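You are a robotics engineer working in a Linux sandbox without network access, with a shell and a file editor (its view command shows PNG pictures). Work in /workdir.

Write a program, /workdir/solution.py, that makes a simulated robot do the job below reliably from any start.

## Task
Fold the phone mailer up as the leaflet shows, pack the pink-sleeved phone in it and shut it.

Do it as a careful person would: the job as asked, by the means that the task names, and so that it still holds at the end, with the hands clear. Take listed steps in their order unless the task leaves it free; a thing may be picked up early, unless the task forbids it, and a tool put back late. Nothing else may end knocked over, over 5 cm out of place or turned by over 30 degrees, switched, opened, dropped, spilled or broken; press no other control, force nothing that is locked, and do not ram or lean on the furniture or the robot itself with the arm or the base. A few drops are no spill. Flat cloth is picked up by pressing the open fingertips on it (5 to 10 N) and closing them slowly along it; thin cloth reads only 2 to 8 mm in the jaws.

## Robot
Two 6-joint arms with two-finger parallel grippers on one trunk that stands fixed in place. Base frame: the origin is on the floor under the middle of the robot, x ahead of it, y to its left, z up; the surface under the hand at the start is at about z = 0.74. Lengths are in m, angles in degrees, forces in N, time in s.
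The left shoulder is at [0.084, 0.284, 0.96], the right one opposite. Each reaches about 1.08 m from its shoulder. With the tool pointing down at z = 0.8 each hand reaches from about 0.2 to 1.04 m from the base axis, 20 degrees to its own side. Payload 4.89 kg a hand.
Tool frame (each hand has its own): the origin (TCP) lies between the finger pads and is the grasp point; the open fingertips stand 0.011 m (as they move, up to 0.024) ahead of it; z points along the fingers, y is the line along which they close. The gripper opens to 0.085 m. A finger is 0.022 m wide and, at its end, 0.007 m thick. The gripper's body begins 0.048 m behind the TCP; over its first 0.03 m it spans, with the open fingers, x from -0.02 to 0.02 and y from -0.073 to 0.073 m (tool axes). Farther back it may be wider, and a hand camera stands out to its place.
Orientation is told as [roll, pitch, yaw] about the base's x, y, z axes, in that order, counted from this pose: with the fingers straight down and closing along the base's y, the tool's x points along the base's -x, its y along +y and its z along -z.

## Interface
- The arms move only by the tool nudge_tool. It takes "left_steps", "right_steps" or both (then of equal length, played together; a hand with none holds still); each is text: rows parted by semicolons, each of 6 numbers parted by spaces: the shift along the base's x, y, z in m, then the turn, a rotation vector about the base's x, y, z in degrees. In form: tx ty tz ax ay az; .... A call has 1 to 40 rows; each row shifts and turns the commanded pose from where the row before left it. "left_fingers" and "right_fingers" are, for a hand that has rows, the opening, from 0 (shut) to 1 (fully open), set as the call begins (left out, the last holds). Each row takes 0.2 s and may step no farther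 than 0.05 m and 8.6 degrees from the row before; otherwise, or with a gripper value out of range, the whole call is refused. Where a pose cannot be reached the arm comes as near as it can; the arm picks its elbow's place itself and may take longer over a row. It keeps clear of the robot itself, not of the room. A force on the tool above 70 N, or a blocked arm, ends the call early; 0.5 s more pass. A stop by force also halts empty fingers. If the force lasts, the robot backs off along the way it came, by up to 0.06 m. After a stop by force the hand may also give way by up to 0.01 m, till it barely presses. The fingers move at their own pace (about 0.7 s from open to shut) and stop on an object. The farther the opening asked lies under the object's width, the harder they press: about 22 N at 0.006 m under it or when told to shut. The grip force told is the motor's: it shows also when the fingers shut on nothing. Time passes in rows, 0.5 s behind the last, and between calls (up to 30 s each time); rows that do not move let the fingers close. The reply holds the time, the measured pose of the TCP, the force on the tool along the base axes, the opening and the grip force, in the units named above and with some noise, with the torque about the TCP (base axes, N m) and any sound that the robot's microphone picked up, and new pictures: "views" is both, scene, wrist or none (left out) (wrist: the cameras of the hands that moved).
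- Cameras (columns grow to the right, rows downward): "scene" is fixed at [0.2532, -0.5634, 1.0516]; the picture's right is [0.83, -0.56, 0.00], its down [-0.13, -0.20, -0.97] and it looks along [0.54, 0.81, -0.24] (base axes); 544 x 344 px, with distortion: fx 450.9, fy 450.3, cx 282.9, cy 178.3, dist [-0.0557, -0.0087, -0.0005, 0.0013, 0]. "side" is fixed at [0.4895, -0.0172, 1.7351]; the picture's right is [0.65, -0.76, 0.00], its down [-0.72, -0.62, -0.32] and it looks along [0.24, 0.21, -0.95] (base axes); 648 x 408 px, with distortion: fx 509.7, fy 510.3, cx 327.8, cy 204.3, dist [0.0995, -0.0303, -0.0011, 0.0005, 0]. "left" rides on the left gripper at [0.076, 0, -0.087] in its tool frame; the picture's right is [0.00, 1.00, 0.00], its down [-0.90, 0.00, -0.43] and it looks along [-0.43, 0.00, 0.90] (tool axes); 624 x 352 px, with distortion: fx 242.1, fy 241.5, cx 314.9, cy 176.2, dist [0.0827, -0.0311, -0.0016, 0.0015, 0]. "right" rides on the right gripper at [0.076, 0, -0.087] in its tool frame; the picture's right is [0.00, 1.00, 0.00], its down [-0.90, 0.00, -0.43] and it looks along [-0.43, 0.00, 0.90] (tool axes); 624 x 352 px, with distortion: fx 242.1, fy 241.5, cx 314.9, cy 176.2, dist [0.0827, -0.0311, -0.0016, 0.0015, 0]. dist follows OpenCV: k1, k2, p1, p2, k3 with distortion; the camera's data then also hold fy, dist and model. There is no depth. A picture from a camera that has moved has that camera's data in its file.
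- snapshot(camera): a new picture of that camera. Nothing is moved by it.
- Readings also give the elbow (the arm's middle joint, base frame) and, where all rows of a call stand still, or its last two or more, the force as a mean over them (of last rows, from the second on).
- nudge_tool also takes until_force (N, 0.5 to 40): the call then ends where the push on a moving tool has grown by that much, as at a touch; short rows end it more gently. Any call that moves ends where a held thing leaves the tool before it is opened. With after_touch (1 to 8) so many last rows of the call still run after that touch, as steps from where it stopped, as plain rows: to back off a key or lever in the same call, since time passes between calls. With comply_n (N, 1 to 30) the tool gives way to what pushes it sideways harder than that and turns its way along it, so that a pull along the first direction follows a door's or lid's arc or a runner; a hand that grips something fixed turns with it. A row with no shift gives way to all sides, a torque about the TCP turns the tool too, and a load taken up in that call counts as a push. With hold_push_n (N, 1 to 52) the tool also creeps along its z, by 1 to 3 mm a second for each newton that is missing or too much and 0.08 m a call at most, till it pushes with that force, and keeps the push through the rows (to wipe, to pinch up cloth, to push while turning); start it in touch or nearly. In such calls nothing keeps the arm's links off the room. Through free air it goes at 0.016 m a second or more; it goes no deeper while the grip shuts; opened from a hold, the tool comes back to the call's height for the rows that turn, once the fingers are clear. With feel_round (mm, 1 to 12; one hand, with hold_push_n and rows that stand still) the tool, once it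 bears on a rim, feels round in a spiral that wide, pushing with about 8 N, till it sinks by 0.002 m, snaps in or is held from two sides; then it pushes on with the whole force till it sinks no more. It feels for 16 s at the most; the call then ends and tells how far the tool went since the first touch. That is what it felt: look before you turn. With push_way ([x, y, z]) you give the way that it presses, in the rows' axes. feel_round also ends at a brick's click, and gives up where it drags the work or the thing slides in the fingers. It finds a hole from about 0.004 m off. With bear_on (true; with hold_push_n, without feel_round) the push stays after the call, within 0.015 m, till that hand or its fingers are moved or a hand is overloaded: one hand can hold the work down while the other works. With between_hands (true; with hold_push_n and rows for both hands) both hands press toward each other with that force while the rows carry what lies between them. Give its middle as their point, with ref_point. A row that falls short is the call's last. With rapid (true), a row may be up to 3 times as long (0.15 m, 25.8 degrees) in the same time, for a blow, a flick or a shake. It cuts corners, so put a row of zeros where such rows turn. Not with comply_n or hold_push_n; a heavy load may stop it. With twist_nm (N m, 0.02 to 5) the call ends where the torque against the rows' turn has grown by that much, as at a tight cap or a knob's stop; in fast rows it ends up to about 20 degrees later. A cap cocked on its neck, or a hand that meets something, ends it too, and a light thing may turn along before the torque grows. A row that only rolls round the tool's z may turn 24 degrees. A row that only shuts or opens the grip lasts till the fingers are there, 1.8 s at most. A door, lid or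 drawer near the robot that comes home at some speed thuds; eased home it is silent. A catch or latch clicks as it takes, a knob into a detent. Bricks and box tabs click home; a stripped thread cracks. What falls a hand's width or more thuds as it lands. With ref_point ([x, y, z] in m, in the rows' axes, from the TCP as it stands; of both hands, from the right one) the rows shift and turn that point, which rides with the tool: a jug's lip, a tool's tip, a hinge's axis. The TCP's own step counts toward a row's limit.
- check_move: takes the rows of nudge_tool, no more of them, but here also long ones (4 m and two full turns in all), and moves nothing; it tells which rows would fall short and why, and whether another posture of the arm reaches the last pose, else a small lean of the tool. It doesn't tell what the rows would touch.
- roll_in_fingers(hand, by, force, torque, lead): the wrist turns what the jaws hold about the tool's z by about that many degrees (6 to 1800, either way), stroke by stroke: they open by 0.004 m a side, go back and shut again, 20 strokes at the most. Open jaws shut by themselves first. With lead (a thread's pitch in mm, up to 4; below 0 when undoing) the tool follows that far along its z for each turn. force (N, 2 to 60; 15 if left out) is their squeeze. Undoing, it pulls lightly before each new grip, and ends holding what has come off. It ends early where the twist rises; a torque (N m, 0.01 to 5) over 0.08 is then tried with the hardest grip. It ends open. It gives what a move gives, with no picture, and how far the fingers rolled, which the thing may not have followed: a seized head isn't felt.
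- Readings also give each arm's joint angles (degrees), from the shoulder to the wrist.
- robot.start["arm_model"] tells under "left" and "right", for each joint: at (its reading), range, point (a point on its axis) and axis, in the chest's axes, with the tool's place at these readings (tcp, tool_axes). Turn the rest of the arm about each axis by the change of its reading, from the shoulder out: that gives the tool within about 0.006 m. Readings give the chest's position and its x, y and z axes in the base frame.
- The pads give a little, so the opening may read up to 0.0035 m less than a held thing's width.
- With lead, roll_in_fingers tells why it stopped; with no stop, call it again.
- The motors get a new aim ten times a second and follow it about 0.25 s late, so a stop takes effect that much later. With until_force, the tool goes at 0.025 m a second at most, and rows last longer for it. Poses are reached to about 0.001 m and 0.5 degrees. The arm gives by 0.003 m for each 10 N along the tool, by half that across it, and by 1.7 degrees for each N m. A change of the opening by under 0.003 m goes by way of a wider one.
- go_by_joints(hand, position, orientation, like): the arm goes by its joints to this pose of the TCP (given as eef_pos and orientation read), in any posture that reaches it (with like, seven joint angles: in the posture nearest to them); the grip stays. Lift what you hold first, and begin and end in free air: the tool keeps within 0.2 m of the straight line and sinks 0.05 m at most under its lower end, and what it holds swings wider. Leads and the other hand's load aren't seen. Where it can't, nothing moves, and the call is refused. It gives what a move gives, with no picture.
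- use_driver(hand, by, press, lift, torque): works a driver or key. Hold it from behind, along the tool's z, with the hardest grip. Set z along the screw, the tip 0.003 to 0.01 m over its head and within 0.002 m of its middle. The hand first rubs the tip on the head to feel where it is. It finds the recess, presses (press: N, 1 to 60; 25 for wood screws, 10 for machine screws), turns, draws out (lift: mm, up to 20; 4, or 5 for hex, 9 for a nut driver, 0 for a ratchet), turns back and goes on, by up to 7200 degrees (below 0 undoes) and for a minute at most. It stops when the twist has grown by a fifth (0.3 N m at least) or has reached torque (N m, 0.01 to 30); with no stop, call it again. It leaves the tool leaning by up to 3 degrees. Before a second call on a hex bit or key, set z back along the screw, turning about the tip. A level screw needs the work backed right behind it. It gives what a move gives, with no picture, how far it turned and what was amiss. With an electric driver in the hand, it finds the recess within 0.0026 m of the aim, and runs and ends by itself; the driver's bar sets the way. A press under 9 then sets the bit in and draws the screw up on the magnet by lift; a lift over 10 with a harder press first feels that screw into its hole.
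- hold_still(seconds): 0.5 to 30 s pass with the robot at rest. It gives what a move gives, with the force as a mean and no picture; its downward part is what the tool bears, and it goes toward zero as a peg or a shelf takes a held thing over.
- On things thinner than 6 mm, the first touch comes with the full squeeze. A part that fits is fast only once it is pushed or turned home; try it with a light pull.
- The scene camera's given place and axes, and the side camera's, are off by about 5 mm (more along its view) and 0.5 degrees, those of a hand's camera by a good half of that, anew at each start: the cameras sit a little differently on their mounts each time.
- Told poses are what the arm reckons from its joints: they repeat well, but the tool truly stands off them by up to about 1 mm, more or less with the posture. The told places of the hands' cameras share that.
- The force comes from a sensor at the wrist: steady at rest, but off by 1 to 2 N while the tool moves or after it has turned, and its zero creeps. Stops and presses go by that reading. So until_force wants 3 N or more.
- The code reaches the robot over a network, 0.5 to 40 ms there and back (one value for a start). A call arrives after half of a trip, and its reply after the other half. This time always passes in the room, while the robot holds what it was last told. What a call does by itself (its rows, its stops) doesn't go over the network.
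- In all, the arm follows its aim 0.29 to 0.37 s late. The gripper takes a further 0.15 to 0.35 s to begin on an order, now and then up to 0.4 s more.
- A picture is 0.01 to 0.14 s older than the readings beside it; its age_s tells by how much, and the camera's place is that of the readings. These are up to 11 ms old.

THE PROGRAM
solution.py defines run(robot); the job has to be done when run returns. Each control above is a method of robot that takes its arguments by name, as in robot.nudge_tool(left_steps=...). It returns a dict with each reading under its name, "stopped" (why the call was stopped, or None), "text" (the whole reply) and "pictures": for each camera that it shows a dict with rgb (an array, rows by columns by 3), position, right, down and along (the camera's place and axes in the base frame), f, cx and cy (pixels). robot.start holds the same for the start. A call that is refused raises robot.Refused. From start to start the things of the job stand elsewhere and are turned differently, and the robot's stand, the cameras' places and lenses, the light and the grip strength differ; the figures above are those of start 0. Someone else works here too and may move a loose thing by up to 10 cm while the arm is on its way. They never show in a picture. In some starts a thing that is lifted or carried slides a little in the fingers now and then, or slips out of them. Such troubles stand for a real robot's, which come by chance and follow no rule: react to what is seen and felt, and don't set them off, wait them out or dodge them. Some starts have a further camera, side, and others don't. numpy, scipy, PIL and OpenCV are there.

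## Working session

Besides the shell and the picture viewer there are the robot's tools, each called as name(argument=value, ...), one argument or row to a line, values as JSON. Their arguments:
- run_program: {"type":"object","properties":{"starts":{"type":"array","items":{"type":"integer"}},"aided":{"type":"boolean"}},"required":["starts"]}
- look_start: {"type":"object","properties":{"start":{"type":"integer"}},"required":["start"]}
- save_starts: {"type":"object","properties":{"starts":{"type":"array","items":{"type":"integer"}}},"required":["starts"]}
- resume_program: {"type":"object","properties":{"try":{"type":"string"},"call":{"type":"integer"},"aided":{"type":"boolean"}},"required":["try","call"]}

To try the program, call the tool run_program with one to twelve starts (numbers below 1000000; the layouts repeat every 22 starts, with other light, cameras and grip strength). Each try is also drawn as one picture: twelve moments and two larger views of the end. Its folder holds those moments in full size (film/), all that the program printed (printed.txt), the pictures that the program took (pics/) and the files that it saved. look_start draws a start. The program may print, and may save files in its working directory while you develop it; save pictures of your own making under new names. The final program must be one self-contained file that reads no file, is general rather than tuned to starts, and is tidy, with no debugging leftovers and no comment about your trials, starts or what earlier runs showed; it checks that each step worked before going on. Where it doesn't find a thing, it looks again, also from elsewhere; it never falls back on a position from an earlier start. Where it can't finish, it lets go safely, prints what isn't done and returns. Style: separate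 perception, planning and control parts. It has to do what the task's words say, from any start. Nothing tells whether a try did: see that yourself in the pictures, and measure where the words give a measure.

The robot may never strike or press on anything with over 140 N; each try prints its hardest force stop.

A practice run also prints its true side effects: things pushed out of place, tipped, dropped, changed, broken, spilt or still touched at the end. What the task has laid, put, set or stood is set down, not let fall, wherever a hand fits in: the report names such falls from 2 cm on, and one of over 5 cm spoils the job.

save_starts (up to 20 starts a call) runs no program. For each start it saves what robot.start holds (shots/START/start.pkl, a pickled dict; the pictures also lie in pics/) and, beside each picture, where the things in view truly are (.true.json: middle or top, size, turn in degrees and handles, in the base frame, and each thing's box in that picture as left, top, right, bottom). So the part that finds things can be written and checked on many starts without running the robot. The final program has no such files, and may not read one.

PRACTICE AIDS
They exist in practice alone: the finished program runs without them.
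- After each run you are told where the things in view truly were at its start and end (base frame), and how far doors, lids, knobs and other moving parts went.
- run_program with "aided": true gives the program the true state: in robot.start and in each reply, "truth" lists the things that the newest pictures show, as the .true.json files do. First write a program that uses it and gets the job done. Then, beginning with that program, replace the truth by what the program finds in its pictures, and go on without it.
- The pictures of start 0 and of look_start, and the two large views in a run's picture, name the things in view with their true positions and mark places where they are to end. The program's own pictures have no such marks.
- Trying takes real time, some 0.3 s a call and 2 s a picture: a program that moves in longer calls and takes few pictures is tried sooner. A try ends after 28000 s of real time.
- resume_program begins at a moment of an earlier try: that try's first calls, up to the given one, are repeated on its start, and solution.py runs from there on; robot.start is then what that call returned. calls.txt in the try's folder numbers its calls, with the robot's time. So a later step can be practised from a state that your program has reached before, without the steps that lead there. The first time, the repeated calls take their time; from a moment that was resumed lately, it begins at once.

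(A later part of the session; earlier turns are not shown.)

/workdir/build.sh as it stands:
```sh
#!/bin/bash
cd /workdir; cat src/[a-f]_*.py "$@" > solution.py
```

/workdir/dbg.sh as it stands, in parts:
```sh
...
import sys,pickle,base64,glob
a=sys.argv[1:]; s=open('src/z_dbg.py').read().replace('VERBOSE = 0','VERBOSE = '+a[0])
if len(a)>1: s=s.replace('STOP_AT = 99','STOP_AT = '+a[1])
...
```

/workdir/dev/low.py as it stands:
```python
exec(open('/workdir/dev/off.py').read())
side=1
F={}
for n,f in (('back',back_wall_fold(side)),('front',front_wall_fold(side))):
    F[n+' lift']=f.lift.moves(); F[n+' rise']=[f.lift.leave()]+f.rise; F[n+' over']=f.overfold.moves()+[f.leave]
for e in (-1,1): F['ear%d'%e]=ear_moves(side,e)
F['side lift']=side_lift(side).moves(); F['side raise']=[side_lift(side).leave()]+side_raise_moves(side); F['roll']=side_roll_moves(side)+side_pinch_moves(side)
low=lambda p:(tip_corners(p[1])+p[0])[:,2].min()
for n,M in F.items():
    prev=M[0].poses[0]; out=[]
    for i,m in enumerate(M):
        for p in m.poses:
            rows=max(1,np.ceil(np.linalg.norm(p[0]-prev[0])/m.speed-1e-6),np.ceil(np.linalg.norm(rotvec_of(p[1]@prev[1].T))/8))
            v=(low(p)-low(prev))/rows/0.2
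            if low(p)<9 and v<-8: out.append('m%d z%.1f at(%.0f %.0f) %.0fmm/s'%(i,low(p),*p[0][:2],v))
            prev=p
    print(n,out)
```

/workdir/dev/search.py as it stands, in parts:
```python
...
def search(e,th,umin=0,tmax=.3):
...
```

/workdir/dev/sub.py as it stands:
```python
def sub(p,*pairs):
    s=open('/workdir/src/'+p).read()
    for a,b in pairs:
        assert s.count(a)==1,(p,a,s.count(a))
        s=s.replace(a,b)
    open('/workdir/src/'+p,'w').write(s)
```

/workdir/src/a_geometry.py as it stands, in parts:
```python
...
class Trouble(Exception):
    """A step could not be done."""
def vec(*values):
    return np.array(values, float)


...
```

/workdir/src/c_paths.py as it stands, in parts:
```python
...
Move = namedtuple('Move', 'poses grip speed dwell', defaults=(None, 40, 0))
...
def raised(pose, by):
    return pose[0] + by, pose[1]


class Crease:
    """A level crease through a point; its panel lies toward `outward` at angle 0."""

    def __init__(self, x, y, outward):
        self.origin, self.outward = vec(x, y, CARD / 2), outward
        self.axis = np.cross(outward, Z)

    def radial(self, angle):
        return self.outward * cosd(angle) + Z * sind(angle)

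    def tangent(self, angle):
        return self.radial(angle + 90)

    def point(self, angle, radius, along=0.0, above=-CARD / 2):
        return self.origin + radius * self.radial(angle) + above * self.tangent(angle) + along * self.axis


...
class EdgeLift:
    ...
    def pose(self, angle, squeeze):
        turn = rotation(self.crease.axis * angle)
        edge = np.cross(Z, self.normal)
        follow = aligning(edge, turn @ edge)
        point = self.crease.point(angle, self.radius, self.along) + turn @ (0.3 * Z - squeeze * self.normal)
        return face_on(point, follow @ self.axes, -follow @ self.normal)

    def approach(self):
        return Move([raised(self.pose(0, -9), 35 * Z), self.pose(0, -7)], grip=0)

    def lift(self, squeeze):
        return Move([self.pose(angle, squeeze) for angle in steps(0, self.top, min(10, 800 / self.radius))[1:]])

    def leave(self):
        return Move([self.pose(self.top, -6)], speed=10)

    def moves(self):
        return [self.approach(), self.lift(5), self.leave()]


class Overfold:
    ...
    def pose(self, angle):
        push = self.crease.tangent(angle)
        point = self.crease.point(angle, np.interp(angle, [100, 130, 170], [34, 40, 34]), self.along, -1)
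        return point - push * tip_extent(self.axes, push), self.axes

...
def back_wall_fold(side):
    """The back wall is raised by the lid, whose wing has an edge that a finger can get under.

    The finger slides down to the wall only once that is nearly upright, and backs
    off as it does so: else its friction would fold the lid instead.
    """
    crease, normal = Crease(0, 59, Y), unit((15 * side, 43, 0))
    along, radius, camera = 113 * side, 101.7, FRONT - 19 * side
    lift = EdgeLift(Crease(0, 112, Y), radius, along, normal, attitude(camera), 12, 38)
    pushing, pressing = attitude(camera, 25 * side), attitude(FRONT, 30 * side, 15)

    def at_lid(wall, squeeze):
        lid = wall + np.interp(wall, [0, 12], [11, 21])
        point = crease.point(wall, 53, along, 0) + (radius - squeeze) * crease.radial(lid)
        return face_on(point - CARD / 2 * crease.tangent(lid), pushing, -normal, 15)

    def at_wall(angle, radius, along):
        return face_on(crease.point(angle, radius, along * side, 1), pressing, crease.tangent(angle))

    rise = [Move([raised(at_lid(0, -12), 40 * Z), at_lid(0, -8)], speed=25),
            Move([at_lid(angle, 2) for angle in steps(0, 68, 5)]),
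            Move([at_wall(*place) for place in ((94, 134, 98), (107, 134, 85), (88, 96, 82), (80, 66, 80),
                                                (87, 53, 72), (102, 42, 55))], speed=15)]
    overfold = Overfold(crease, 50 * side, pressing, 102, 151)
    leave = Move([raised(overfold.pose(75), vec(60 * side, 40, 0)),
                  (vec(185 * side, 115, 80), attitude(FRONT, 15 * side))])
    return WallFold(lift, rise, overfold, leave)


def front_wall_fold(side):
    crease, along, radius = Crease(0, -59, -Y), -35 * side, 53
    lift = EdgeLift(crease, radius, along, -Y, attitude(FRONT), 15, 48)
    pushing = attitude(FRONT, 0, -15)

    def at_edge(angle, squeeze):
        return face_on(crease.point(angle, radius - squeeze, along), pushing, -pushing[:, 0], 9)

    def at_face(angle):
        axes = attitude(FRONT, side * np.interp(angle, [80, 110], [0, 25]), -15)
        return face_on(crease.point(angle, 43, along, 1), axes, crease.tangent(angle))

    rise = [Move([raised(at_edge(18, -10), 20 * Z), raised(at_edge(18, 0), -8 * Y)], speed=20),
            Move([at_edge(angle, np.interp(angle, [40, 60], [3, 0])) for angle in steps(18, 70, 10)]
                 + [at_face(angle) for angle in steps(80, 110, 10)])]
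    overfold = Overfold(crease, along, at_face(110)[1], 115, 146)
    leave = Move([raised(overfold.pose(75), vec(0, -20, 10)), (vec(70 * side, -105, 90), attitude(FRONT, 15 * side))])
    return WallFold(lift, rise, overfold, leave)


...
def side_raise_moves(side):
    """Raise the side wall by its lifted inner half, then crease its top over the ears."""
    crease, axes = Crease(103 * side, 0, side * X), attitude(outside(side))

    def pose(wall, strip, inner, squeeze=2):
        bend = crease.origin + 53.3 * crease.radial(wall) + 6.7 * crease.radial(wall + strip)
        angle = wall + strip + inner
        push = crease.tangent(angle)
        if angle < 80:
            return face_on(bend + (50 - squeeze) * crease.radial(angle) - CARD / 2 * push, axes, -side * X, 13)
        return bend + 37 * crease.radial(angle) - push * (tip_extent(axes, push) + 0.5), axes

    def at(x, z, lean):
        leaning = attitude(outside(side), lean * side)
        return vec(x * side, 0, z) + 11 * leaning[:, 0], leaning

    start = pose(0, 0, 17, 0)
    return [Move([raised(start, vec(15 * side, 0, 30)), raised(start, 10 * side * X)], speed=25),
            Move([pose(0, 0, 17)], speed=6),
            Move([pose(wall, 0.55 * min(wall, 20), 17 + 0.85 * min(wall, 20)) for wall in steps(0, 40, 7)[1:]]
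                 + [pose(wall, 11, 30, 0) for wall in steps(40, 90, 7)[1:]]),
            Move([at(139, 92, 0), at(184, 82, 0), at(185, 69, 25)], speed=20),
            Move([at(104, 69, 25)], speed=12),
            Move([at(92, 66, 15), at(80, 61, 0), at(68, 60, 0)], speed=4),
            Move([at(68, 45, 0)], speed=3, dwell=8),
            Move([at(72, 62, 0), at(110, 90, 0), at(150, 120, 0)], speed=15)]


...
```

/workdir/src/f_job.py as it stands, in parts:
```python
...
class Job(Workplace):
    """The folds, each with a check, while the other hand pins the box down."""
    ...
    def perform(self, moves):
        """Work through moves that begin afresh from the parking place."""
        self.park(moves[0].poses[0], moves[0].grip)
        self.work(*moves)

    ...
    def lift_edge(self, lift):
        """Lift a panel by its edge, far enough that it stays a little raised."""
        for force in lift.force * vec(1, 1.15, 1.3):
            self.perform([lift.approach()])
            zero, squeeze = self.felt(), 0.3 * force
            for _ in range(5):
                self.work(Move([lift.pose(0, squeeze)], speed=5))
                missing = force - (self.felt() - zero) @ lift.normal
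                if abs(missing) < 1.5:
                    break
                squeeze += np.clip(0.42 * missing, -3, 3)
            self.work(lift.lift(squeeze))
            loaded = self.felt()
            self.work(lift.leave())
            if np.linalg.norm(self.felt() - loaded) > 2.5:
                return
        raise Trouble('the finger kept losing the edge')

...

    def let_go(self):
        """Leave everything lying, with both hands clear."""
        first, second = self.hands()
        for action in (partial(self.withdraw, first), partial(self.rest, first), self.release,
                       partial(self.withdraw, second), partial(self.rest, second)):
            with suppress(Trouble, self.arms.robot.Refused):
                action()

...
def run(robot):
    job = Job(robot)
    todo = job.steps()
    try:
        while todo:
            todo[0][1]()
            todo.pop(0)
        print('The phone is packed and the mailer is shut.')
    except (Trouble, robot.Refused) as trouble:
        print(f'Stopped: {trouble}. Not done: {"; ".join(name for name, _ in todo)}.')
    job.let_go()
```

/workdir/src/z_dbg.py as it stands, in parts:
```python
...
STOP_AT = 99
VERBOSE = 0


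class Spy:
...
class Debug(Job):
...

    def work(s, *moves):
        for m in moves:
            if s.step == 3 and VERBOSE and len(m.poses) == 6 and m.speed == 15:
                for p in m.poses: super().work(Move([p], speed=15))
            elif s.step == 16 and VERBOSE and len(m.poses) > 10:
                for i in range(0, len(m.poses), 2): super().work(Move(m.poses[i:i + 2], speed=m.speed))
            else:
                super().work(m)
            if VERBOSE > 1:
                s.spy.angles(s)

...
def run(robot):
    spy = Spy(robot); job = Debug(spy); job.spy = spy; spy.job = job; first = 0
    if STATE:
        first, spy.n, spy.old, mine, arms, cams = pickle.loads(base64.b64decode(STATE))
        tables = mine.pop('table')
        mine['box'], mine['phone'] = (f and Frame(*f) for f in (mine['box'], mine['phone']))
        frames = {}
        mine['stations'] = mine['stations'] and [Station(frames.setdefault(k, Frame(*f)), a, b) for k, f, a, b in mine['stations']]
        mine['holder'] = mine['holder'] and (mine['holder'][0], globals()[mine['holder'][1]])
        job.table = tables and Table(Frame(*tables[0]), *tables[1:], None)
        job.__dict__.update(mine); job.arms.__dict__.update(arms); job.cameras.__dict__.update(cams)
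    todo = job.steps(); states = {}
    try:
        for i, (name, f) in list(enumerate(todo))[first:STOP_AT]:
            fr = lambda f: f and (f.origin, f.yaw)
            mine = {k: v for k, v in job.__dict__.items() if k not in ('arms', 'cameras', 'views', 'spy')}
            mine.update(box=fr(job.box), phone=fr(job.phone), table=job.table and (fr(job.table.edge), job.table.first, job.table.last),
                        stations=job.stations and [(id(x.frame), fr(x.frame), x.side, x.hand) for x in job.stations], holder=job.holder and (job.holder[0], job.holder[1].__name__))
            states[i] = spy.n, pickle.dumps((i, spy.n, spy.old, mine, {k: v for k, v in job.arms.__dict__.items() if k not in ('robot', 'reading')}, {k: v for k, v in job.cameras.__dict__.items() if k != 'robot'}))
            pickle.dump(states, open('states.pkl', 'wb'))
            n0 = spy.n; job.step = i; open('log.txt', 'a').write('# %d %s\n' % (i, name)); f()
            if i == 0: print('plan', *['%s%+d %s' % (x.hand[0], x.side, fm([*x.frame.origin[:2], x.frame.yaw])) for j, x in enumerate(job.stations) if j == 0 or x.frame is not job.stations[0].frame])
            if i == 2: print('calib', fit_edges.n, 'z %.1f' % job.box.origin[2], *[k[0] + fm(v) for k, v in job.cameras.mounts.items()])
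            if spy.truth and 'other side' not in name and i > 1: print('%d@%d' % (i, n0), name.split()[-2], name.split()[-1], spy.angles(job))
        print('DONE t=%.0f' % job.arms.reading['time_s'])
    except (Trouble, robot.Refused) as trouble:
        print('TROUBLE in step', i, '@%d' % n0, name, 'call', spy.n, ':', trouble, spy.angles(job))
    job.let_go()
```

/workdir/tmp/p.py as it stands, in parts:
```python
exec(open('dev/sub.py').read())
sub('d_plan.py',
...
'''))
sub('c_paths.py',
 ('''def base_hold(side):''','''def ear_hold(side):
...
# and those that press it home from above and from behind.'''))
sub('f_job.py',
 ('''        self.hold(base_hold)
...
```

```bash
cd /workdir && python3 - <<'EOF'
import numpy as np
def seq(s):
    L=[l.split() for l in open('/workdir/runs/053_start%d/calls.txt'%s) if l[0].isdigit()]
    t=np.array([float(l[1]) for l in L]); return np.diff(np.r_[0,t])
a,b=seq(127),seq(129)
n,m=len(a),len(b); D=np.zeros((n+1,m+1)); D[:,0]=np.arange(n+1); D[0]=np.arange(m+1)
c=lambda i,j:min(2.5,abs(a[i]-b[j]+0.1)*1.5)
for i in range(n):
    for j in range(m): D[i+1,j+1]=min(D[i,j]+c(i,j),D[i,j+1]+1,D[i+1,j]+1)
i,j=n,m; out=[]
while i and j:
    if abs(D[i,j]-D[i-1,j-1]-c(i-1,j-1))<1e-9:
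        if c(i-1,j-1)>0.7: out.append('%d: %.1f vs %.1f'%(i,a[i-1],b[j-1]))
        i-=1;j-=1
    elif abs(D[i,j]-D[i-1,j]-1)<1e-9: out.append('%d: +%.1f'%(i,a[i-1])); i-=1
    else: out.append('%d: -%.1f'%(i,b[j-1])); j-=1
print(' | '.join(o for o in out[::-1] if int(o.split(':')[0])>60))
EOF
grep -h "STOP" runs/05[01]*/log.txt | grep -v "left the tool\|changed by" | cut -c1-170 | sort | uniq -c | sort -rn | head -8; grep -n -B3 -A3 "^# 4" runs/051_start44/log.txt | head -3 >/dev/null; python3 - <<'EOF'
import glob,re,numpy as np,collections
B=collections.defaultdict(list)
for f in glob.glob('/workdir/runs/051*/log.txt'):
    step=None; mx=collections.defaultdict(lambda:[0,0])
    for l in open(f):
        if l.startswith('#'): step=l.strip()[2:]; continue
        m=re.search(r'F\(([^)]*)\).*H\(([^)]*)\)',l)
        if m:
            for k in (0,1): mx[step][k]=max(mx[step][k],np.linalg.norm([float(x) for x in m.group(k+1).split()]))
    for s,v in mx.items(): B[s].append(v)
for s,v in B.items(): print(s,'max moving %.0f other %.0f'%tuple(np.max(v,0)))
EOF
```

```text
70: +0.8 | 73: 1.5 vs 2.5 | 78: 1.9 vs 1.1 | 95: -1.7 | 97: +3.0 | 106: +0.8 | 107: +0.8 | 132: -3.3 | 134: +2.6 | 137: -1.9 | 139: +3.3 | 142: 2.8 vs 3.6 | 144: 1.6 vs 2.7 | 158: 4.0 vs 3.4 | 160: 2.2 vs 1.3 | 166: -2.4 | 168: +1.8 | 172: 1.8 vs 2.8 | 178: 1.6 vs 2.6 | 184: 0.8 vs 1.8 | 188: +0.8 | 204: 1.2 vs 2.0 | 205: 1.2 vs 2.0 | 209: 2.4 vs 1.8 | 211: +1.6 | 212: +2.2 | 229: 1.8 vs 1.1 | 231: 2.2 vs 3.3 | 237: 4.1 vs 3.4 | 240: +0.9 | 243: 1.4 vs 2.5 | 256: 1.8 vs 1.3 | 257: +2.4 | 260: -2.0 | 261: 1.2 vs 1.8 | 263: -2.5 | 275: 1.4 vs 2.2 | 282: 1.1 vs 2.0 | 283: 1.8 vs 1.3 | 295: 3.3 vs 4.1 | 296: -1.3 | 298: +3.1 | 305: 1.8 vs 2.6 | 306: 2.0 vs 1.3 | 321: +3.0 | 322: -1.3 | 330: 2.0 vs 3.1 | 331: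 3.8 vs 2.9 | 345: 3.0 vs 2.5 | 348: 2.5 vs 1.8 | 357: -0.9
      1 98 n r(-129.4 -0.6 3.1) F(-0.0 0.3 1.0) o85 H(0.7 1.1 -4.0) STOP stopped in row 12 (right hand): the force on the tool change
      1 94 n l(-40.5 -0.2 3.1) F(-0.4 -0.2 1.1) o0 H(0.2 -0.2 -0.6) STOP stopped in row 13 (left hand): the force on the tool changed
      1 93 n l(-39.6 0.9 2.2) F(-0.8 0.3 0.5) o0 H(0.3 -0.9 -0.1) STOP stopped in row 14 (left hand): the force on the tool changed
      1 92 n r(-39.6 0.2 2.9) F(-0.0 -0.6 0.7) o0 H(-0.8 -1.1 -1.3) STOP stopped in row 12 (right hand): the force on the tool change
      1 89 n r(-130.0 -0.4 2.3) F(-0.1 0.1 0.3) o85 H(-0.3 0.0 -1.0) STOP stopped in row 12 (right hand): the force on the tool change
      1 89 n l(-39.6 -0.2 2.9) F(-0.1 0.6 1.3) o0 H(-0.4 -0.5 1.5) STOP stopped in row 13 (left hand): the force on the tool changed
      1 87 n l(-40.0 0.8 2.3) F(-0.2 -0.2 1.1) o0 H(0.0 0.6 0.0) STOP stopped in row 13 (left hand): the force on the tool changed
      1 86 n r(-129.9 -0.3 2.9) F(0.6 0.1 1.1) o85 H(0.7 1.0 -3.9) STOP stopped in row 12 (right hand): the force on the tool change
0 find the mailer and the phone max moving 4 other 4
1 make room max moving 5 other 4
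2 lay the blank within reach max moving 14 other 5
3 raise the back wall max moving 31 other 32
4 raise the front wall max moving 33 other 33
5 fold in two ears max moving 30 other 31
6 go to the other side max moving 15 other 31
7 fold in two ears max moving 35 other 36
8 roll and lock a side wall max moving 32 other 35
9 go to the other side max moving 16 other 34
10 roll and lock a side wall max moving 37 other 39
11 fold a wing of the lid max moving 10 other 37
12 go to the other side max moving 15 other 36
13 fold a wing of the lid max moving 33 other 33
14 fold the tuck flap max moving 17 other 33
15 pack the phone max moving 15 other 33
16 shut the lid max moving 37 other 39
```

```bash
cd /workdir && grep -h "^calib" runs/05[01]*/printed.txt | sed 's/.* z \([0-9.]*\).*/\1/' | sort | tr '\n' ' '; echo; python3 - <<'EOF'
exec(open('dev/sub.py').read())
sub('c_paths.py',
('''class Crease:
''','''def landing(above, pose, grip=None, speed=40):
    """Come down to a pose at the table's level; slowly at the end, so as not to knock on the table."""
    return [Move([above, raised(pose, 7 * Z)], grip, speed), Move([pose], speed=2.5)]


class Crease:
'''),
('''        return Move([raised(self.pose(0, -9), 35 * Z), self.pose(0, -7)], grip=0)
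''','''        return landing(raised(self.pose(0, -9), 35 * Z), self.pose(0, -7), grip=0)
'''),
('''[self.approach(), self.lift(5), self.leave()]''','''[*self.approach(), self.lift(5), self.leave()]'''),
('''    rise = [Move([raised(at_lid(0, -12), 40 * Z), at_lid(0, -8)], speed=25),
''','''    rise = [*landing(raised(at_lid(0, -12), 40 * Z), at_lid(0, -8), speed=25),
'''),
('''    rise = [Move([raised(at_edge(18, -10), 20 * Z), raised(at_edge(18, 0), -8 * Y)], speed=20),
''','''    rise = [*landing(raised(at_edge(18, -10), 20 * Z), raised(at_edge(18, 0), -8 * Y), speed=20),
'''),
('''    return [Move([raised(start, vec(15 * side, 0, 30)), raised(start, 10 * side * X)], speed=25),
''','''    return [*landing(raised(start, vec(15 * side, 0, 30)), raised(start, 10 * side * X), speed=25),
'''))
sub('f_job.py',
('''self.perform([lift.approach()])''','''self.perform(lift.approach())'''),
('''    def let_go(self):
''','''    def attempt(self, step):
        """Do the step; if it runs into trouble, let go and begin it once more."""
        try:
            step()
        except Trouble as trouble:
            print(f'Beginning a step again: {trouble}.')
            self.let_go()
            step()

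    def let_go(self):
'''),
('''            todo[0][1]()
''','''            job.attempt(todo[0][1])
'''))
sub('z_dbg.py',
('''% (i, name)); f()''','''% (i, name)); job.attempt(f)'''),
('''    def work(s, *moves):
        for m in moves:
''','''    def perform(s, moves):
        super().perform(moves)
        pick = (3, 4, 5, 8, 10, 11, 14, 16)[int(abs(s.spy.start['right_eef_pos'][0]) * 1e4) % 8]
        if INJECT and s.step == pick and s.step not in (5, 16) and not s.__dict__.get('injected'):
            s.injected = True
            raise Trouble('injected in step %d' % s.step)

    def work(s, *moves):
        for m in moves:
'''),
('''VERBOSE = 0
''','''VERBOSE = 0
INJECT = 1
'''))
EOF
python3 dev/low.py; ./dbg.sh 0; timeout 500 python3 dev/dry.py 1 21 2>&1 | grep calls
```

```text
739.2 739.3 739.3 739.4 739.6 739.6 739.6 739.6 739.6 739.6 739.7 739.7 739.7 739.8 739.8 739.8 739.8 739.9 739.9 739.9 740.1 740.2 740.3 741.2 
back lift ['m0 z7.3 at(119 231) -140mm/s', 'm1 z0.3 at(119 231) -12mm/s']
back rise ['m1 z8.5 at(110 231) -84mm/s', 'm2 z1.5 at(110 231) -12mm/s', 'm3 z-0.4 at(110 221) -10mm/s']
back over ['m0 z6.2 at(50 26) -27mm/s']
front lift ['m0 z7.3 at(35 -130) -140mm/s', 'm1 z0.3 at(35 -130) -12mm/s']
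front rise ['m2 z2.1 at(35 -126) -12mm/s']
front over ['m0 z8.2 at(35 -26) -31mm/s']
ear-1 []
ear1 []
side lift ['m0 z7.3 at(231 0) -140mm/s', 'm1 z0.3 at(231 0) -12mm/s']
side raise ['m1 z8.7 at(232 0) -115mm/s', 'm2 z1.7 at(232 0) -12mm/s']
roll ['m5 z6.0 at(87 0) -27mm/s']
1 calls 296 t 595 drags 1 carries 0 tmax 411 low out 35 [-189.  102.]
21 calls 331 t 709 drags 2 carries 3 tmax 306 low out 35 [189. 102.]
```

run_program(
  starts=[131,127,118,136,138,153,133,137,142,165],
  aided=true,
)

```text
start 131: the program ran to its end; ended at 953 s after 479 calls; force stops 0; side effects: none; picture: runs/056_start131/film.png
truly, at the start (base frame, m): phone mailer middle [0.767, -0.242, 0.741], turned -170.0 degrees; pink-sleeved phone middle [0.956, -0.02, 0.75], turned 170.0 degrees; phone mailer inside top [0.768, -0.246, 0.743], turned -170.0 degrees; phone mailer right inner wall middle [0.581, -0.274, 0.741], turned to 0.0 degrees (shut 90.0, open 0.0); phone mailer right wall top middle [0.61, -0.269, 0.741], turned to 0.0 degrees (shut 90.0, open 0.0); phone mailer right back ear middle [0.657, -0.346, 0.741], turned to 0.0 degrees (shut 90.0, open 0.0); phone mailer right outer wall middle [0.639, -0.264, 0.741], turned to -0.0 degrees (shut 90.0, open 0.0); phone mailer right lid wing middle [0.686, -0.43, 0.741], turned to 0.0 degrees (shut 90.0, open 0.0); phone mailer right front ear middle [0.629, -0.18, 0.741], turned to -0.0 degrees (shut 90.0, open 0.0); phone mailer back wall middle [0.782, -0.327, 0.741], turned to -0.0 degrees (shut 90.0, open 0.0); phone mailer lid middle [0.796, -0.409, 0.741], turned to -0.0 degrees (shut 90.0, open 0.0); phone mailer front wall middle [0.753, -0.158, 0.741], turned to 0.0 degrees (shut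 90.0, open 0.0); phone mailer tuck flap middle [0.809, -0.488, 0.741], turned to -0.0 degrees (shut 90.0, open 0.0)
truly, at the end (base frame, m): phone mailer middle [0.659, -0.312, 0.741], turned 126.0 degrees; phone mailer right wall top middle [0.6, -0.231, 0.795], turned to 88.6 degrees (shut 90.0, open 0.0); phone mailer back wall middle [0.612, -0.347, 0.768], turned to 91.4 degrees (shut 90.0, open 0.0); phone mailer lid middle [0.659, -0.312, 0.794], turned to 88.6 degrees (shut 90.0, open 0.0); phone mailer right outer wall middle [0.598, -0.229, 0.768], turned to 89.5 degrees (shut 90.0, open 0.0); phone mailer left wall top middle [0.719, -0.393, 0.795], turned to 88.6 degrees (shut 90.0, open 0.0); phone mailer tuck flap middle [0.705, -0.279, 0.771], turned to 90.9 degrees (shut 90.0, open 0.0); phone mailer front wall middle [0.707, -0.277, 0.768], turned to 88.9 degrees (shut 90.0, open 0.0); phone mailer left inner wall middle [0.716, -0.39, 0.769], turned to 90.6 degrees (shut 90.0, open 0.0); phone mailer left outer wall middle [0.721, -0.396, 0.768], turned to 89.5 degrees (shut 90.0, open 0.0); phone mailer left front ear middle [0.746, -0.373, 0.767], turned to 89.5 degrees (shut 90.0, open 0.0)
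truly, parts that move: phone mailer right inner wall turns from 90 (shut) to 0 (open) degrees: 0 at the start, 0 to 108.7 on the way, 90.6 at the end; phone mailer right wall top turns from 90 (shut) to 0 (open) degrees: 0 at the start, 0 to 98.5 on the way, 88.6 at the end; phone mailer right back ear turns from 90 (shut) to 0 (open) degrees: 0 at the start, -50.2 to 162.8 on the way, 89.8 at the end; phone mailer right outer wall turns from 90 (shut) to 0 (open) degrees: -0 at the start, -0.1 to 90.8 on the way, 89.5 at the end; phone mailer right lid wing turns from 90 (shut) to 0 (open) degrees: 0 at the start, 0 to 172 on the way, 101.6 at the end; phone mailer right front ear turns from 90 (shut) to 0 (open) degrees: -0 at the start, -37.2 to 159.6 on the way, 89.7 at the end; phone mailer back wall turns from 90 (shut) to 0 (open) degrees: -0 at the start, -0 to 153.6 on the way, 91.4 at the end; phone mailer lid turns from 90 (shut) to 0 (open) degrees: -0 at the start, -47.8 to 88.8 on the way, 88.6 at the end
plan r+1 (690.6 -274.7 256.0) r-1 (663.1 -317.6 106.0) r+1 (655.9 -310.6 256.0) r-1 (655.9 -310.6 126.0) r-1 (663.1 -317.6 116.0)
   phone right True (950.5 -20.4 740.0) (-5.5 -0.4 -0.1)
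calib [75, 95, 96, 96] z 739.6 r(1.3 -0.9 -1.9 0.4 -0.0 0.3)
2@23 within reach err(0.6 -0.9 0.3) 
3@76 back wall err(0.9 -1.5 0.6) BW=88 LBE=-30 L=-24 RBE=-27
4@110 front wall err(1.9 -0.1 -0.0) FW=89 LFE=-19 RFE=-19
5@143 two ears err(1.4 0.9 -0.0) RBE=97 RFE=95
7@192 two ears err(0.2 1.5 0.2) BW=87 LBE=97 LFE=95
   !!258 heard: click, click
8@225 side wall err(0.6 1.4 0.2) LBE=90 LFE=90 LIW=91 LOW=89 LWT=89
Beginning a step again: injected in step 10.
   !!346 heard: click, click
10@275 side wall err(0.4 0.3 0.1) RBE=90 RFE=90 RIW=91 ROW=89 RWT=88
11@349 the lid err(0.3 -0.0 0.0) L=-22 RLW=102
13@381 the lid err(2.1 1.9 0.1) LLW=101
14@412 tuck flap err(2.2 1.5 0.7) BW=84
   phone right True (441.5 -541.5 739.6) (-2.5 1.5 0.3)
   in box (-1.0 -2.3 3.0) 0.6
15@420 the phone err(2.3 1.6 0.6) TF=46
16@441 the lid err(1.3 1.9 0.2) BW=91 L=89 TF=91
DONE t=947

start 127: the program ran to its end; ended at 794 s after 413 calls; force stops 0; side effects: none; picture: runs/056_start127/film.png
truly, at the start (base frame, m): phone mailer middle [0.719, 0.006, 0.741], turned -80.0 degrees; pink-sleeved phone middle [0.782, 0.346, 0.75], turned 81.0 degrees; phone mailer inside top [0.723, 0.007, 0.743], turned -80.0 degrees; phone mailer right front ear middle [0.659, -0.132, 0.741], turned to -0.0 degrees (shut 90.0, open 0.0); phone mailer right inner wall middle [0.753, -0.18, 0.741], turned to 0.0 degrees (shut 90.0, open 0.0); phone mailer right wall top middle [0.747, -0.151, 0.741], turned to 0.0 degrees (shut 90.0, open 0.0); phone mailer left front ear middle [0.614, 0.115, 0.741], turned to -0.0 degrees (shut 90.0, open 0.0); phone mailer right outer wall middle [0.742, -0.122, 0.741], turned to -0.0 degrees (shut 90.0, open 0.0); phone mailer left inner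 wall middle [0.686, 0.193, 0.741], turned to 0.0 degrees (shut 90.0, open 0.0); phone mailer left wall top middle [0.691, 0.164, 0.741], turned to 0.0 degrees (shut 90.0, open 0.0); phone mailer left outer wall middle [0.696, 0.134, 0.741], turned to -0.0 degrees (shut 90.0, open 0.0); phone mailer right back ear middle [0.824, -0.103, 0.741], turned to 0.0 degrees (shut 90.0, open 0.0); phone mailer front wall middle [0.635, -0.009, 0.741], turned to 0.0 degrees (shut 90.0, open 0.0); phone mailer left back ear middle [0.78, 0.145, 0.741], turned to 0.0 degrees (shut 90.0, open 0.0)
truly, at the end (base frame, m): phone mailer middle [0.676, 0.005, 0.741], turned -85.0 degrees; pink-sleeved phone middle [0.674, 0.009, 0.753], turned 5.0 degrees; phone mailer inside top [0.68, 0.005, 0.743], turned -85.0 degrees; phone mailer left wall top middle [0.667, 0.105, 0.795], turned to 88.3 degrees (shut 90.0, open 0.0); phone mailer left lid wing middle [0.667, 0.093, 0.775], turned to 100.4 degrees (shut 90.0, open 0.0); phone mailer left outer wall middle [0.667, 0.108, 0.768], turned to 89.5 degrees (shut 90.0, open 0.0); phone mailer left inner wall middle [0.668, 0.101, 0.769], turned to 90.9 degrees (shut 90.0, open 0.0); phone mailer right wall top middle [0.685, -0.095, 0.795], turned to 88.9 degrees (shut 90.0, open 0.0); phone mailer tuck flap middle [0.62, 0.0, 0.771], turned to 90.8 degrees (shut 90.0, open 0.0); phone mailer front wall middle [0.617, 0.0, 0.768], turned to 88.9 degrees (shut 90.0, open 0.0); phone mailer right lid wing middle [0.683, -0.083, 0.775], turned to 100.3 degrees (shut 90.0, open 0.0); phone mailer right outer wall middle [0.685, -0.098, 0.768], turned to 89.5 degrees (shut 90.0, open 0.0); phone mailer right inner wall middle [0.685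, -0.091, 0.769], turned to 90.3 degrees (shut 90.0, open 0.0); phone mailer left back ear middle [0.7, 0.107, 0.766], turned to 89.9 degrees (shut 90.0, open 0.0); phone mailer lid middle [0.676, 0.005, 0.794], turned to 88.8 degrees (shut 90.0, open 0.0); phone mailer right back ear middle [0.717, -0.092, 0.766], turned to 89.5 degrees (shut 90.0, open 0.0)
truly, parts that move: phone mailer right front ear turns from 90 (shut) to 0 (open) degrees: -0 at the start, -46 to 161.2 on the way, 89.5 at the end; phone mailer right inner wall turns from 90 (shut) to 0 (open) degrees: 0 at the start, 0 to 109.3 on the way, 90.3 at the end; phone mailer right wall top turns from 90 (shut) to 0 (open) degrees: 0 at the start, -0.2 to 98 on the way, 88.9 at the end; phone mailer left front ear turns from 90 (shut) to 0 (open) degrees: -0 at the start, -46 to 160.2 on the way, 89.7 at the end; phone mailer right outer wall turns from 90 (shut) to 0 (open) degrees: -0 at the start, -0.1 to 91 on the way, 89.5 at the end; phone mailer left inner wall turns from 90 (shut) to 0 (open) degrees: 0 at the start, 0 to 109.5 on the way, 90.9 at the end; phone mailer left wall top turns from 90 (shut) to 0 (open) degrees: 0 at the start, 0 to 98.7 on the way, 88.3 at the end; phone mailer left outer wall turns from 90 (shut) to 0 (open) degrees: -0 at the start, -0 to 90.8 on the way, 89.5 at the end
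plan l-1 (655.0 10.3 269.8)
calib [106, 107, 105, 96, 65, 73, 69, 90] z 739.7 r(3.5 -0.8 -3.9 0.4 0.2 -0.3) l(-3.1 -1.6 -3.5 0.4 0.2 0.4)
2@10 within reach err(1.1 0.4 0.2) 
3@59 back wall err(0.2 -0.3 -0.3) BW=88 LBE=-27 L=-28 RBE=-30
4@90 front wall err(-0.4 1.4 -0.0) FW=90 LFE=-24 RFE=-24
5@121 two ears err(0.0 1.7 0.4) LBE=97 LFE=95
7@159 two ears err(0.7 1.4 -0.4) BW=86 RBE=96 RFE=96
   !!227 heard: click, click
8@192 side wall err(0.4 1.2 -0.3) RBE=90 RFE=90 RIW=90 ROW=89 RWT=89
   !!280 heard: click, click
10@233 side wall err(0.2 1.5 -0.1) LBE=90 LFE=90 LIW=91 LOW=90 LWT=88
11@283 the lid err(0.3 1.7 -0.2) BW=88 LLW=101 L=-23
13@303 the lid err(-1.6 2.1 0.1) RLW=100
14@334 tuck flap err(-1.8 1.8 -0.1) BW=84
   phone left False (785.9 345.0 739.7) (3.9 -1.0 0.9)
   phone left True (771.2 284.0 739.7) (3.2 -1.0 -0.1)
   in box (2.1 -1.2 3.0) -0.3
15@342 the phone err(-2.2 1.9 -0.1) TF=45
16@375 the lid err(2.1 1.9 0.5) BW=91 L=89 TF=91
DONE t=790

start 118: the program ran to its end; ended at 1138 s after 559 calls; force stops 0; side effects: none; picture: runs/056_start118/film.png
truly, at the start (base frame, m): phone mailer middle [0.479, -0.571, 0.741], turned -108.0 degrees; pink-sleeved phone middle [0.674, -0.317, 0.75], turned -116.0 degrees; phone mailer inside top [0.482, -0.572, 0.743], turned -108.0 degrees; phone mailer right outer wall middle [0.439, -0.695, 0.741], turned to -0.0 degrees (shut 90.0, open 0.0); phone mailer front wall middle [0.397, -0.545, 0.741], turned to 0.0 degrees (shut 90.0, open 0.0); phone mailer back wall middle [0.56, -0.597, 0.741], turned to -0.0 degrees (shut 90.0, open 0.0); phone mailer right wall top middle [0.43, -0.724, 0.741], turned to 0.0 degrees (shut 90.0, open 0.0); phone mailer right front ear middle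 [0.36, -0.666, 0.741], turned to -0.0 degrees (shut 90.0, open 0.0); phone mailer right back ear middle [0.521, -0.717, 0.741], turned to 0.0 degrees (shut 90.0, open 0.0); phone mailer right inner wall middle [0.421, -0.752, 0.741], turned to 0.0 degrees (shut 90.0, open 0.0); phone mailer lid middle [0.64, -0.622, 0.741], turned to -0.0 degrees (shut 90.0, open 0.0); phone mailer left outer wall middle [0.518, -0.447, 0.741], turned to -0.0 degrees (shut 90.0, open 0.0); phone mailer right lid wing middle [0.608, -0.729, 0.741], turned to 0.0 degrees (shut 90.0, open 0.0); phone mailer left front ear middle [0.436, -0.426, 0.741], turned to -0.0 degrees (shut 90.0, open 0.0); phone mailer left back ear middle [0.597, -0.477, 0.741], turned to 0.0 degrees (shut 90.0, open 0.0); phone mailer left wall top middle [0.527, -0.419, 0.741], turned to 0.0 degrees (shut 90.0, open 0.0)
truly, at the end (base frame, m): phone mailer middle [0.654, -0.405, 0.741], turned -89.0 degrees; pink-sleeved phone middle [0.652, -0.406, 0.753], turned -178.0 degrees; phone mailer inside top [0.658, -0.405, 0.743], turned -89.0 degrees; phone mailer tuck flap middle [0.598, -0.406, 0.773], turned to 91.8 degrees (shut 90.0, open 0.0); phone mailer front wall middle [0.595, -0.406, 0.768], turned to 89.0 degrees (shut 90.0, open 0.0); phone mailer lid middle [0.654, -0.405, 0.795], turned to 87.7 degrees (shut 90.0, open 0.0); phone mailer left wall top middle [0.652, -0.305, 0.795], turned to 89.7 degrees (shut 90.0, open 0.0); phone mailer right wall top middle [0.657, -0.505, 0.795], turned to 89.1 degrees (shut 90.0, open 0.0); phone mailer left front ear middle [0.618, -0.306, 0.767], turned to 89.7 degrees (shut 90.0, open 0.0); phone mailer left lid wing middle [0.65, -0.316, 0.776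], turned to 100.6 degrees (shut 90.0, open 0.0); phone mailer left inner wall middle [0.652, -0.308, 0.769], turned to 89.5 degrees (shut 90.0, open 0.0); phone mailer right inner wall middle [0.657, -0.501, 0.769], turned to 90.2 degrees (shut 90.0, open 0.0); phone mailer left outer wall middle [0.651, -0.301, 0.768], turned to 89.5 degrees (shut 90.0, open 0.0); phone mailer right outer wall middle [0.657, -0.508, 0.768], turned to 89.5 degrees (shut 90.0, open 0.0); phone mailer left back ear middle [0.684, -0.304, 0.766], turned to 89.8 degrees (shut 90.0, open 0.0); phone mailer back wall middle [0.712, -0.403, 0.768], turned to 91.4 degrees (shut 90.0, open 0.0)
truly, parts that move: phone mailer right outer wall turns from 90 (shut) to 0 (open) degrees: -0 at the start, -0.1 to 90.9 on the way, 89.5 at the end; phone mailer front wall turns from 90 (shut) to 0 (open) degrees: 0 at the start, 0 to 150.1 on the way, 89 at the end; phone mailer back wall turns from 90 (shut) to 0 (open) degrees: -0 at the start, -0 to 153.8 on the way, 91.4 at the end; phone mailer right wall top turns from 90 (shut) to 0 (open) degrees: 0 at the start, 0 to 98.6 on the way, 89.1 at the end; phone mailer right front ear turns from 90 (shut) to 0 (open) degrees: -0 at the start, -42.6 to 159.5 on the way, 89.5 at the end; phone mailer right back ear turns from 90 (shut) to 0 (open) degrees: 0 at the start, -55.8 to 163.9 on the way, 89.5 at the end; phone mailer right inner wall turns from 90 (shut) to 0 (open) degrees: 0 at the start, 0 to 107.8 on the way, 90.2 at the end; phone mailer lid turns from 90 (shut) to 0 (open) degrees: -0 at the start, -49.3 to 87.8 on the way, 87.7 at the end
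plan r-1 (500.5 -453.8 123.6) r+1 (543.6 -426.6 273.6) r-1 (561.7 -409.3 113.6) r+1 (561.7 -409.3 273.6) r+1 (657.4 -401.0 273.6)
   phone right False (671.5 -314.9 740.0) (-2.5 2.1 0.1)
   phone right True (722.8 -313.4 740.0) (-4.2 1.6 -1.6)
   track72 r 40 [18] False err(4.4 -44.6 -28.7)
   track84 r 40 [10] False err(6.3 -48.8 -27.8)
   track95 r 40 [16] False err(17.2 -49.9 -25.4)
calib [72, 63, 85, 66] z 739.9 r(-1.8 -3.6 -7.4 0.2 0.0 0.2)
2@37 within reach err(-0.3 1.6 0.3) 
Beginning a step again: injected in step 3.
3@145 back wall err(0.4 0.0 -1.1) BW=88 LBE=-28 L=-26 RBE=-31
4@199 front wall err(-0.9 -0.1 -0.5) FW=90 LFE=-22 RFE=-22
5@231 two ears err(-0.8 1.9 -0.1) BW=87 LBE=97 LFE=95
7@280 two ears err(0.2 0.8 0.2) RBE=98 RFE=95
   !!349 heard: click, click
8@313 side wall err(-0.2 1.0 0.1) RBE=90 RFE=90 RIW=90 ROW=89 RWT=89
   !!408 heard: click, click
10@366 side wall err(1.1 0.9 0.1) LBE=90 LFE=90 LIW=90 LOW=89 LWT=89
11@420 the lid err(1.0 0.5 0.2) LLW=101 L=-23
13@451 the lid err(-1.1 0.7 -0.1) RLW=100
14@482 tuck flap err(-1.4 -0.0 -0.1) BW=85 L=-22
   phone right True (263.3 -763.1 739.9) (-1.7 0.9 -0.3)
   in box (0.2 -2.4 3.0) -1.2
15@490 the phone err(0.1 1.3 0.7) TF=45
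16@521 the lid err(-0.5 -0.0 1.0) BW=91 L=88 TF=92
DONE t=1134

start 136: the program ran to its end; ended at 993 s after 468 calls; force stops 0; side effects: none; picture: runs/056_start136/film.png
truly, at the start (base frame, m): phone mailer middle [0.607, 0.386, 0.741], turned -50.0 degrees; pink-sleeved phone middle [0.325, 0.658, 0.75], turned -106.0 degrees; phone mailer inside top [0.61, 0.388, 0.743], turned -50.0 degrees; phone mailer left front ear middle [0.461, 0.427, 0.741], turned to -0.0 degrees (shut 90.0, open 0.0); phone mailer left inner wall middle [0.484, 0.53, 0.741], turned to 0.0 degrees (shut 90.0, open 0.0); phone mailer left wall top middle [0.503, 0.507, 0.741], turned to 0.0 degrees (shut 90.0, open 0.0); phone mailer left outer wall middle [0.523, 0.485, 0.741], turned to -0.0 degrees (shut 90.0, open 0.0); phone mailer front wall middle [0.542, 0.33, 0.741], turned to 0.0 degrees (shut 90.0, open 0.0); phone mailer left back ear middle [0.59, 0.536, 0.741], turned to 0.0 degrees (shut 90.0, open 0.0); phone mailer back wall middle [0.672, 0.441, 0.741], turned to -0.0 degrees (shut 90.0, open 0.0); phone mailer left lid wing middle [0.665, 0.582, 0.741], turned to 0.0 degrees (shut 90.0, open 0.0); phone mailer right front ear middle [0.625, 0.235, 0.741], turned to -0.0 degrees (shut 90.0, open 0.0); phone mailer lid middle [0.736, 0.496, 0.741], turned to -0.0 degrees (shut 90.0, open 0.0); phone mailer right outer wall middle [0.692, 0.287, 0.741], turned to -0.0 degrees (shut 90.0, open 0.0); phone mailer right wall top middle [0.711, 0.264, 0.741], turned to 0.0 degrees (shut 90.0, open 0.0)
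truly, at the end (base frame, m): phone mailer middle [0.645, 0.345, 0.741], turned 62.0 degrees; phone mailer back wall middle [0.594, 0.372, 0.768], turned to 91.4 degrees (shut 90.0, open 0.0); phone mailer left wall top middle [0.598, 0.256, 0.795], turned to 89.9 degrees (shut 90.0, open 0.0); phone mailer lid middle [0.645, 0.345, 0.794], turned to 88.8 degrees (shut 90.0, open 0.0); phone mailer left lid wing middle [0.605, 0.266, 0.775], turned to 100.5 degrees (shut 90.0, open 0.0); phone mailer left inner wall middle [0.6, 0.259, 0.768], turned to 89.3 degrees (shut 90.0, open 0.0); phone mailer left outer wall middle [0.597, 0.253, 0.768], turned to 89.5 degrees (shut 90.0, open 0.0); phone mailer right wall top middle [0.692, 0.433, 0.795], turned to 88.3 degrees (shut 90.0, open 0.0); phone mailer right lid wing middle [0.688, 0.422, 0.775], turned to 101.0 degrees (shut 90.0, open 0.0); phone mailer right inner wall middle [0.69, 0.43, 0.769], turned to 90.9 degrees (shut 90.0, open 0.0); phone mailer tuck flap middle [0.695, 0.318, 0.771], turned to 90.7 degrees (shut 90.0, open 0.0); phone mailer right outer wall middle [0.693, 0.436, 0.768], turned to 89.5 degrees (shut 90.0, open 0.0); phone mailer front wall middle [0.698, 0.317, 0.768], turned to 88.9 degrees (shut 90.0, open 0.0); phone mailer right front ear middle [0.722, 0.418, 0.767], turned to 89.5 degrees (shut 90.0, open 0.0)
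truly, parts that move: phone mailer left front ear turns from 90 (shut) to 0 (open) degrees: -0 at the start, -36 to 160 on the way, 89.5 at the end; phone mailer left inner wall turns from 90 (shut) to 0 (open) degrees: 0 at the start, 0 to 98.8 on the way, 89.3 at the end; phone mailer left wall top turns from 90 (shut) to 0 (open) degrees: 0 at the start, -0.5 to 98.7 on the way, 89.9 at the end; phone mailer left outer wall turns from 90 (shut) to 0 (open) degrees: -0 at the start, -0.1 to 90.8 on the way, 89.5 at the end; phone mailer front wall turns from 90 (shut) to 0 (open) degrees: 0 at the start, 0 to 148.5 on the way, 88.9 at the end; phone mailer left back ear turns from 90 (shut) to 0 (open) degrees: 0 at the start, -50.4 to 165 on the way, 89.5 at the end; phone mailer back wall turns from 90 (shut) to 0 (open) degrees: -0 at the start, -0 to 153.2 on the way, 91.4 at the end; phone mailer left lid wing turns from 90 (shut) to 0 (open) degrees: 0 at the start, -0.8 to 172 on the way, 100.5 at the end
plan l-1 (666.0 301.9 284.5) l+1 (630.9 337.5 74.5) l-1 (616.6 323.5 294.5) l+1 (623.8 330.5 44.5) l+1 (638.0 344.5 64.5)
calib [110, 103, 89, 123] z 740.0 l(-1.1 -1.6 -0.2 -0.1 -0.1 -0.1)
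2@10 within reach err(0.6 0.4 -0.1) 
3@50 back wall err(1.2 0.4 -0.6) BW=88 LBE=-27 L=-25 RBE=-30
4@83 front wall err(0.1 0.9 -0.1) FW=89 LFE=-18 RFE=-18
5@115 two ears err(0.9 1.2 -0.3) LBE=98 LFE=94
7@164 two ears err(-0.6 1.4 -0.1) BW=86 RBE=98 RFE=95
   !!228 heard: click, click
8@197 side wall err(-0.9 1.7 0.0) RBE=90 RFE=90 RIW=91 ROW=89 RWT=88
   !!293 heard: click, click
10@252 side wall err(0.9 0.5 -0.4) LBE=90 LFE=90 LIW=89 LOW=90 LWT=90
Beginning a step again: injected in step 11.
11@304 the lid err(0.7 0.6 -0.2) LLW=101 L=-24
13@360 the lid err(-1.7 1.0 0.3) BW=88 RLW=101
14@391 tuck flap err(-1.9 0.7 0.0) BW=85 L=-22
   phone left True (322.3 659.0 740.0) (-2.7 1.0 0.2)
   in box (-1.2 -2.2 3.0) 0.1
15@399 the phone err(-0.3 2.0 0.0) TF=45
16@431 the lid err(-0.5 0.8 0.2) BW=91 L=89 TF=91
DONE t=986

start 138: the program ran to its end; ended at 1025 s after 507 calls; force stops 0; side effects: none; picture: runs/056_start138/film.png
truly, at the start (base frame, m): phone mailer middle [0.436, -0.632, 0.741], turned -109.0 degrees; pink-sleeved phone middle [0.694, -0.31, 0.75], turned -59.0 degrees; phone mailer inside top [0.439, -0.633, 0.743], turned -109.0 degrees; phone mailer left front ear middle [0.397, -0.485, 0.741], turned to -0.0 degrees (shut 90.0, open 0.0); phone mailer front wall middle [0.355, -0.604, 0.741], turned to 0.0 degrees (shut 90.0, open 0.0); phone mailer left outer wall middle [0.478, -0.509, 0.741], turned to -0.0 degrees (shut 90.0, open 0.0); phone mailer left wall top middle [0.488, -0.481, 0.741], turned to 0.0 degrees (shut 90.0, open 0.0); phone mailer left inner wall middle [0.497, -0.453, 0.741], turned to 0.0 degrees (shut 90.0, open 0.0); phone mailer left back ear middle [0.556, -0.54, 0.741], turned to 0.0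 degrees (shut 90.0, open 0.0); phone mailer back wall middle [0.517, -0.66, 0.741], turned to -0.0 degrees (shut 90.0, open 0.0); phone mailer right front ear middle [0.315, -0.723, 0.741], turned to -0.0 degrees (shut 90.0, open 0.0); phone mailer right outer wall middle [0.393, -0.755, 0.741], turned to -0.0 degrees (shut 90.0, open 0.0); phone mailer right wall top middle [0.383, -0.783, 0.741], turned to 0.0 degrees (shut 90.0, open 0.0); phone mailer left lid wing middle [0.634, -0.582, 0.741], turned to 0.0 degrees (shut 90.0, open 0.0); phone mailer right back ear middle [0.474, -0.778, 0.741], turned to 0.0 degrees (shut 90.0, open 0.0); phone mailer lid middle [0.596, -0.687, 0.741], turned to -0.0 degrees (shut 90.0, open 0.0)
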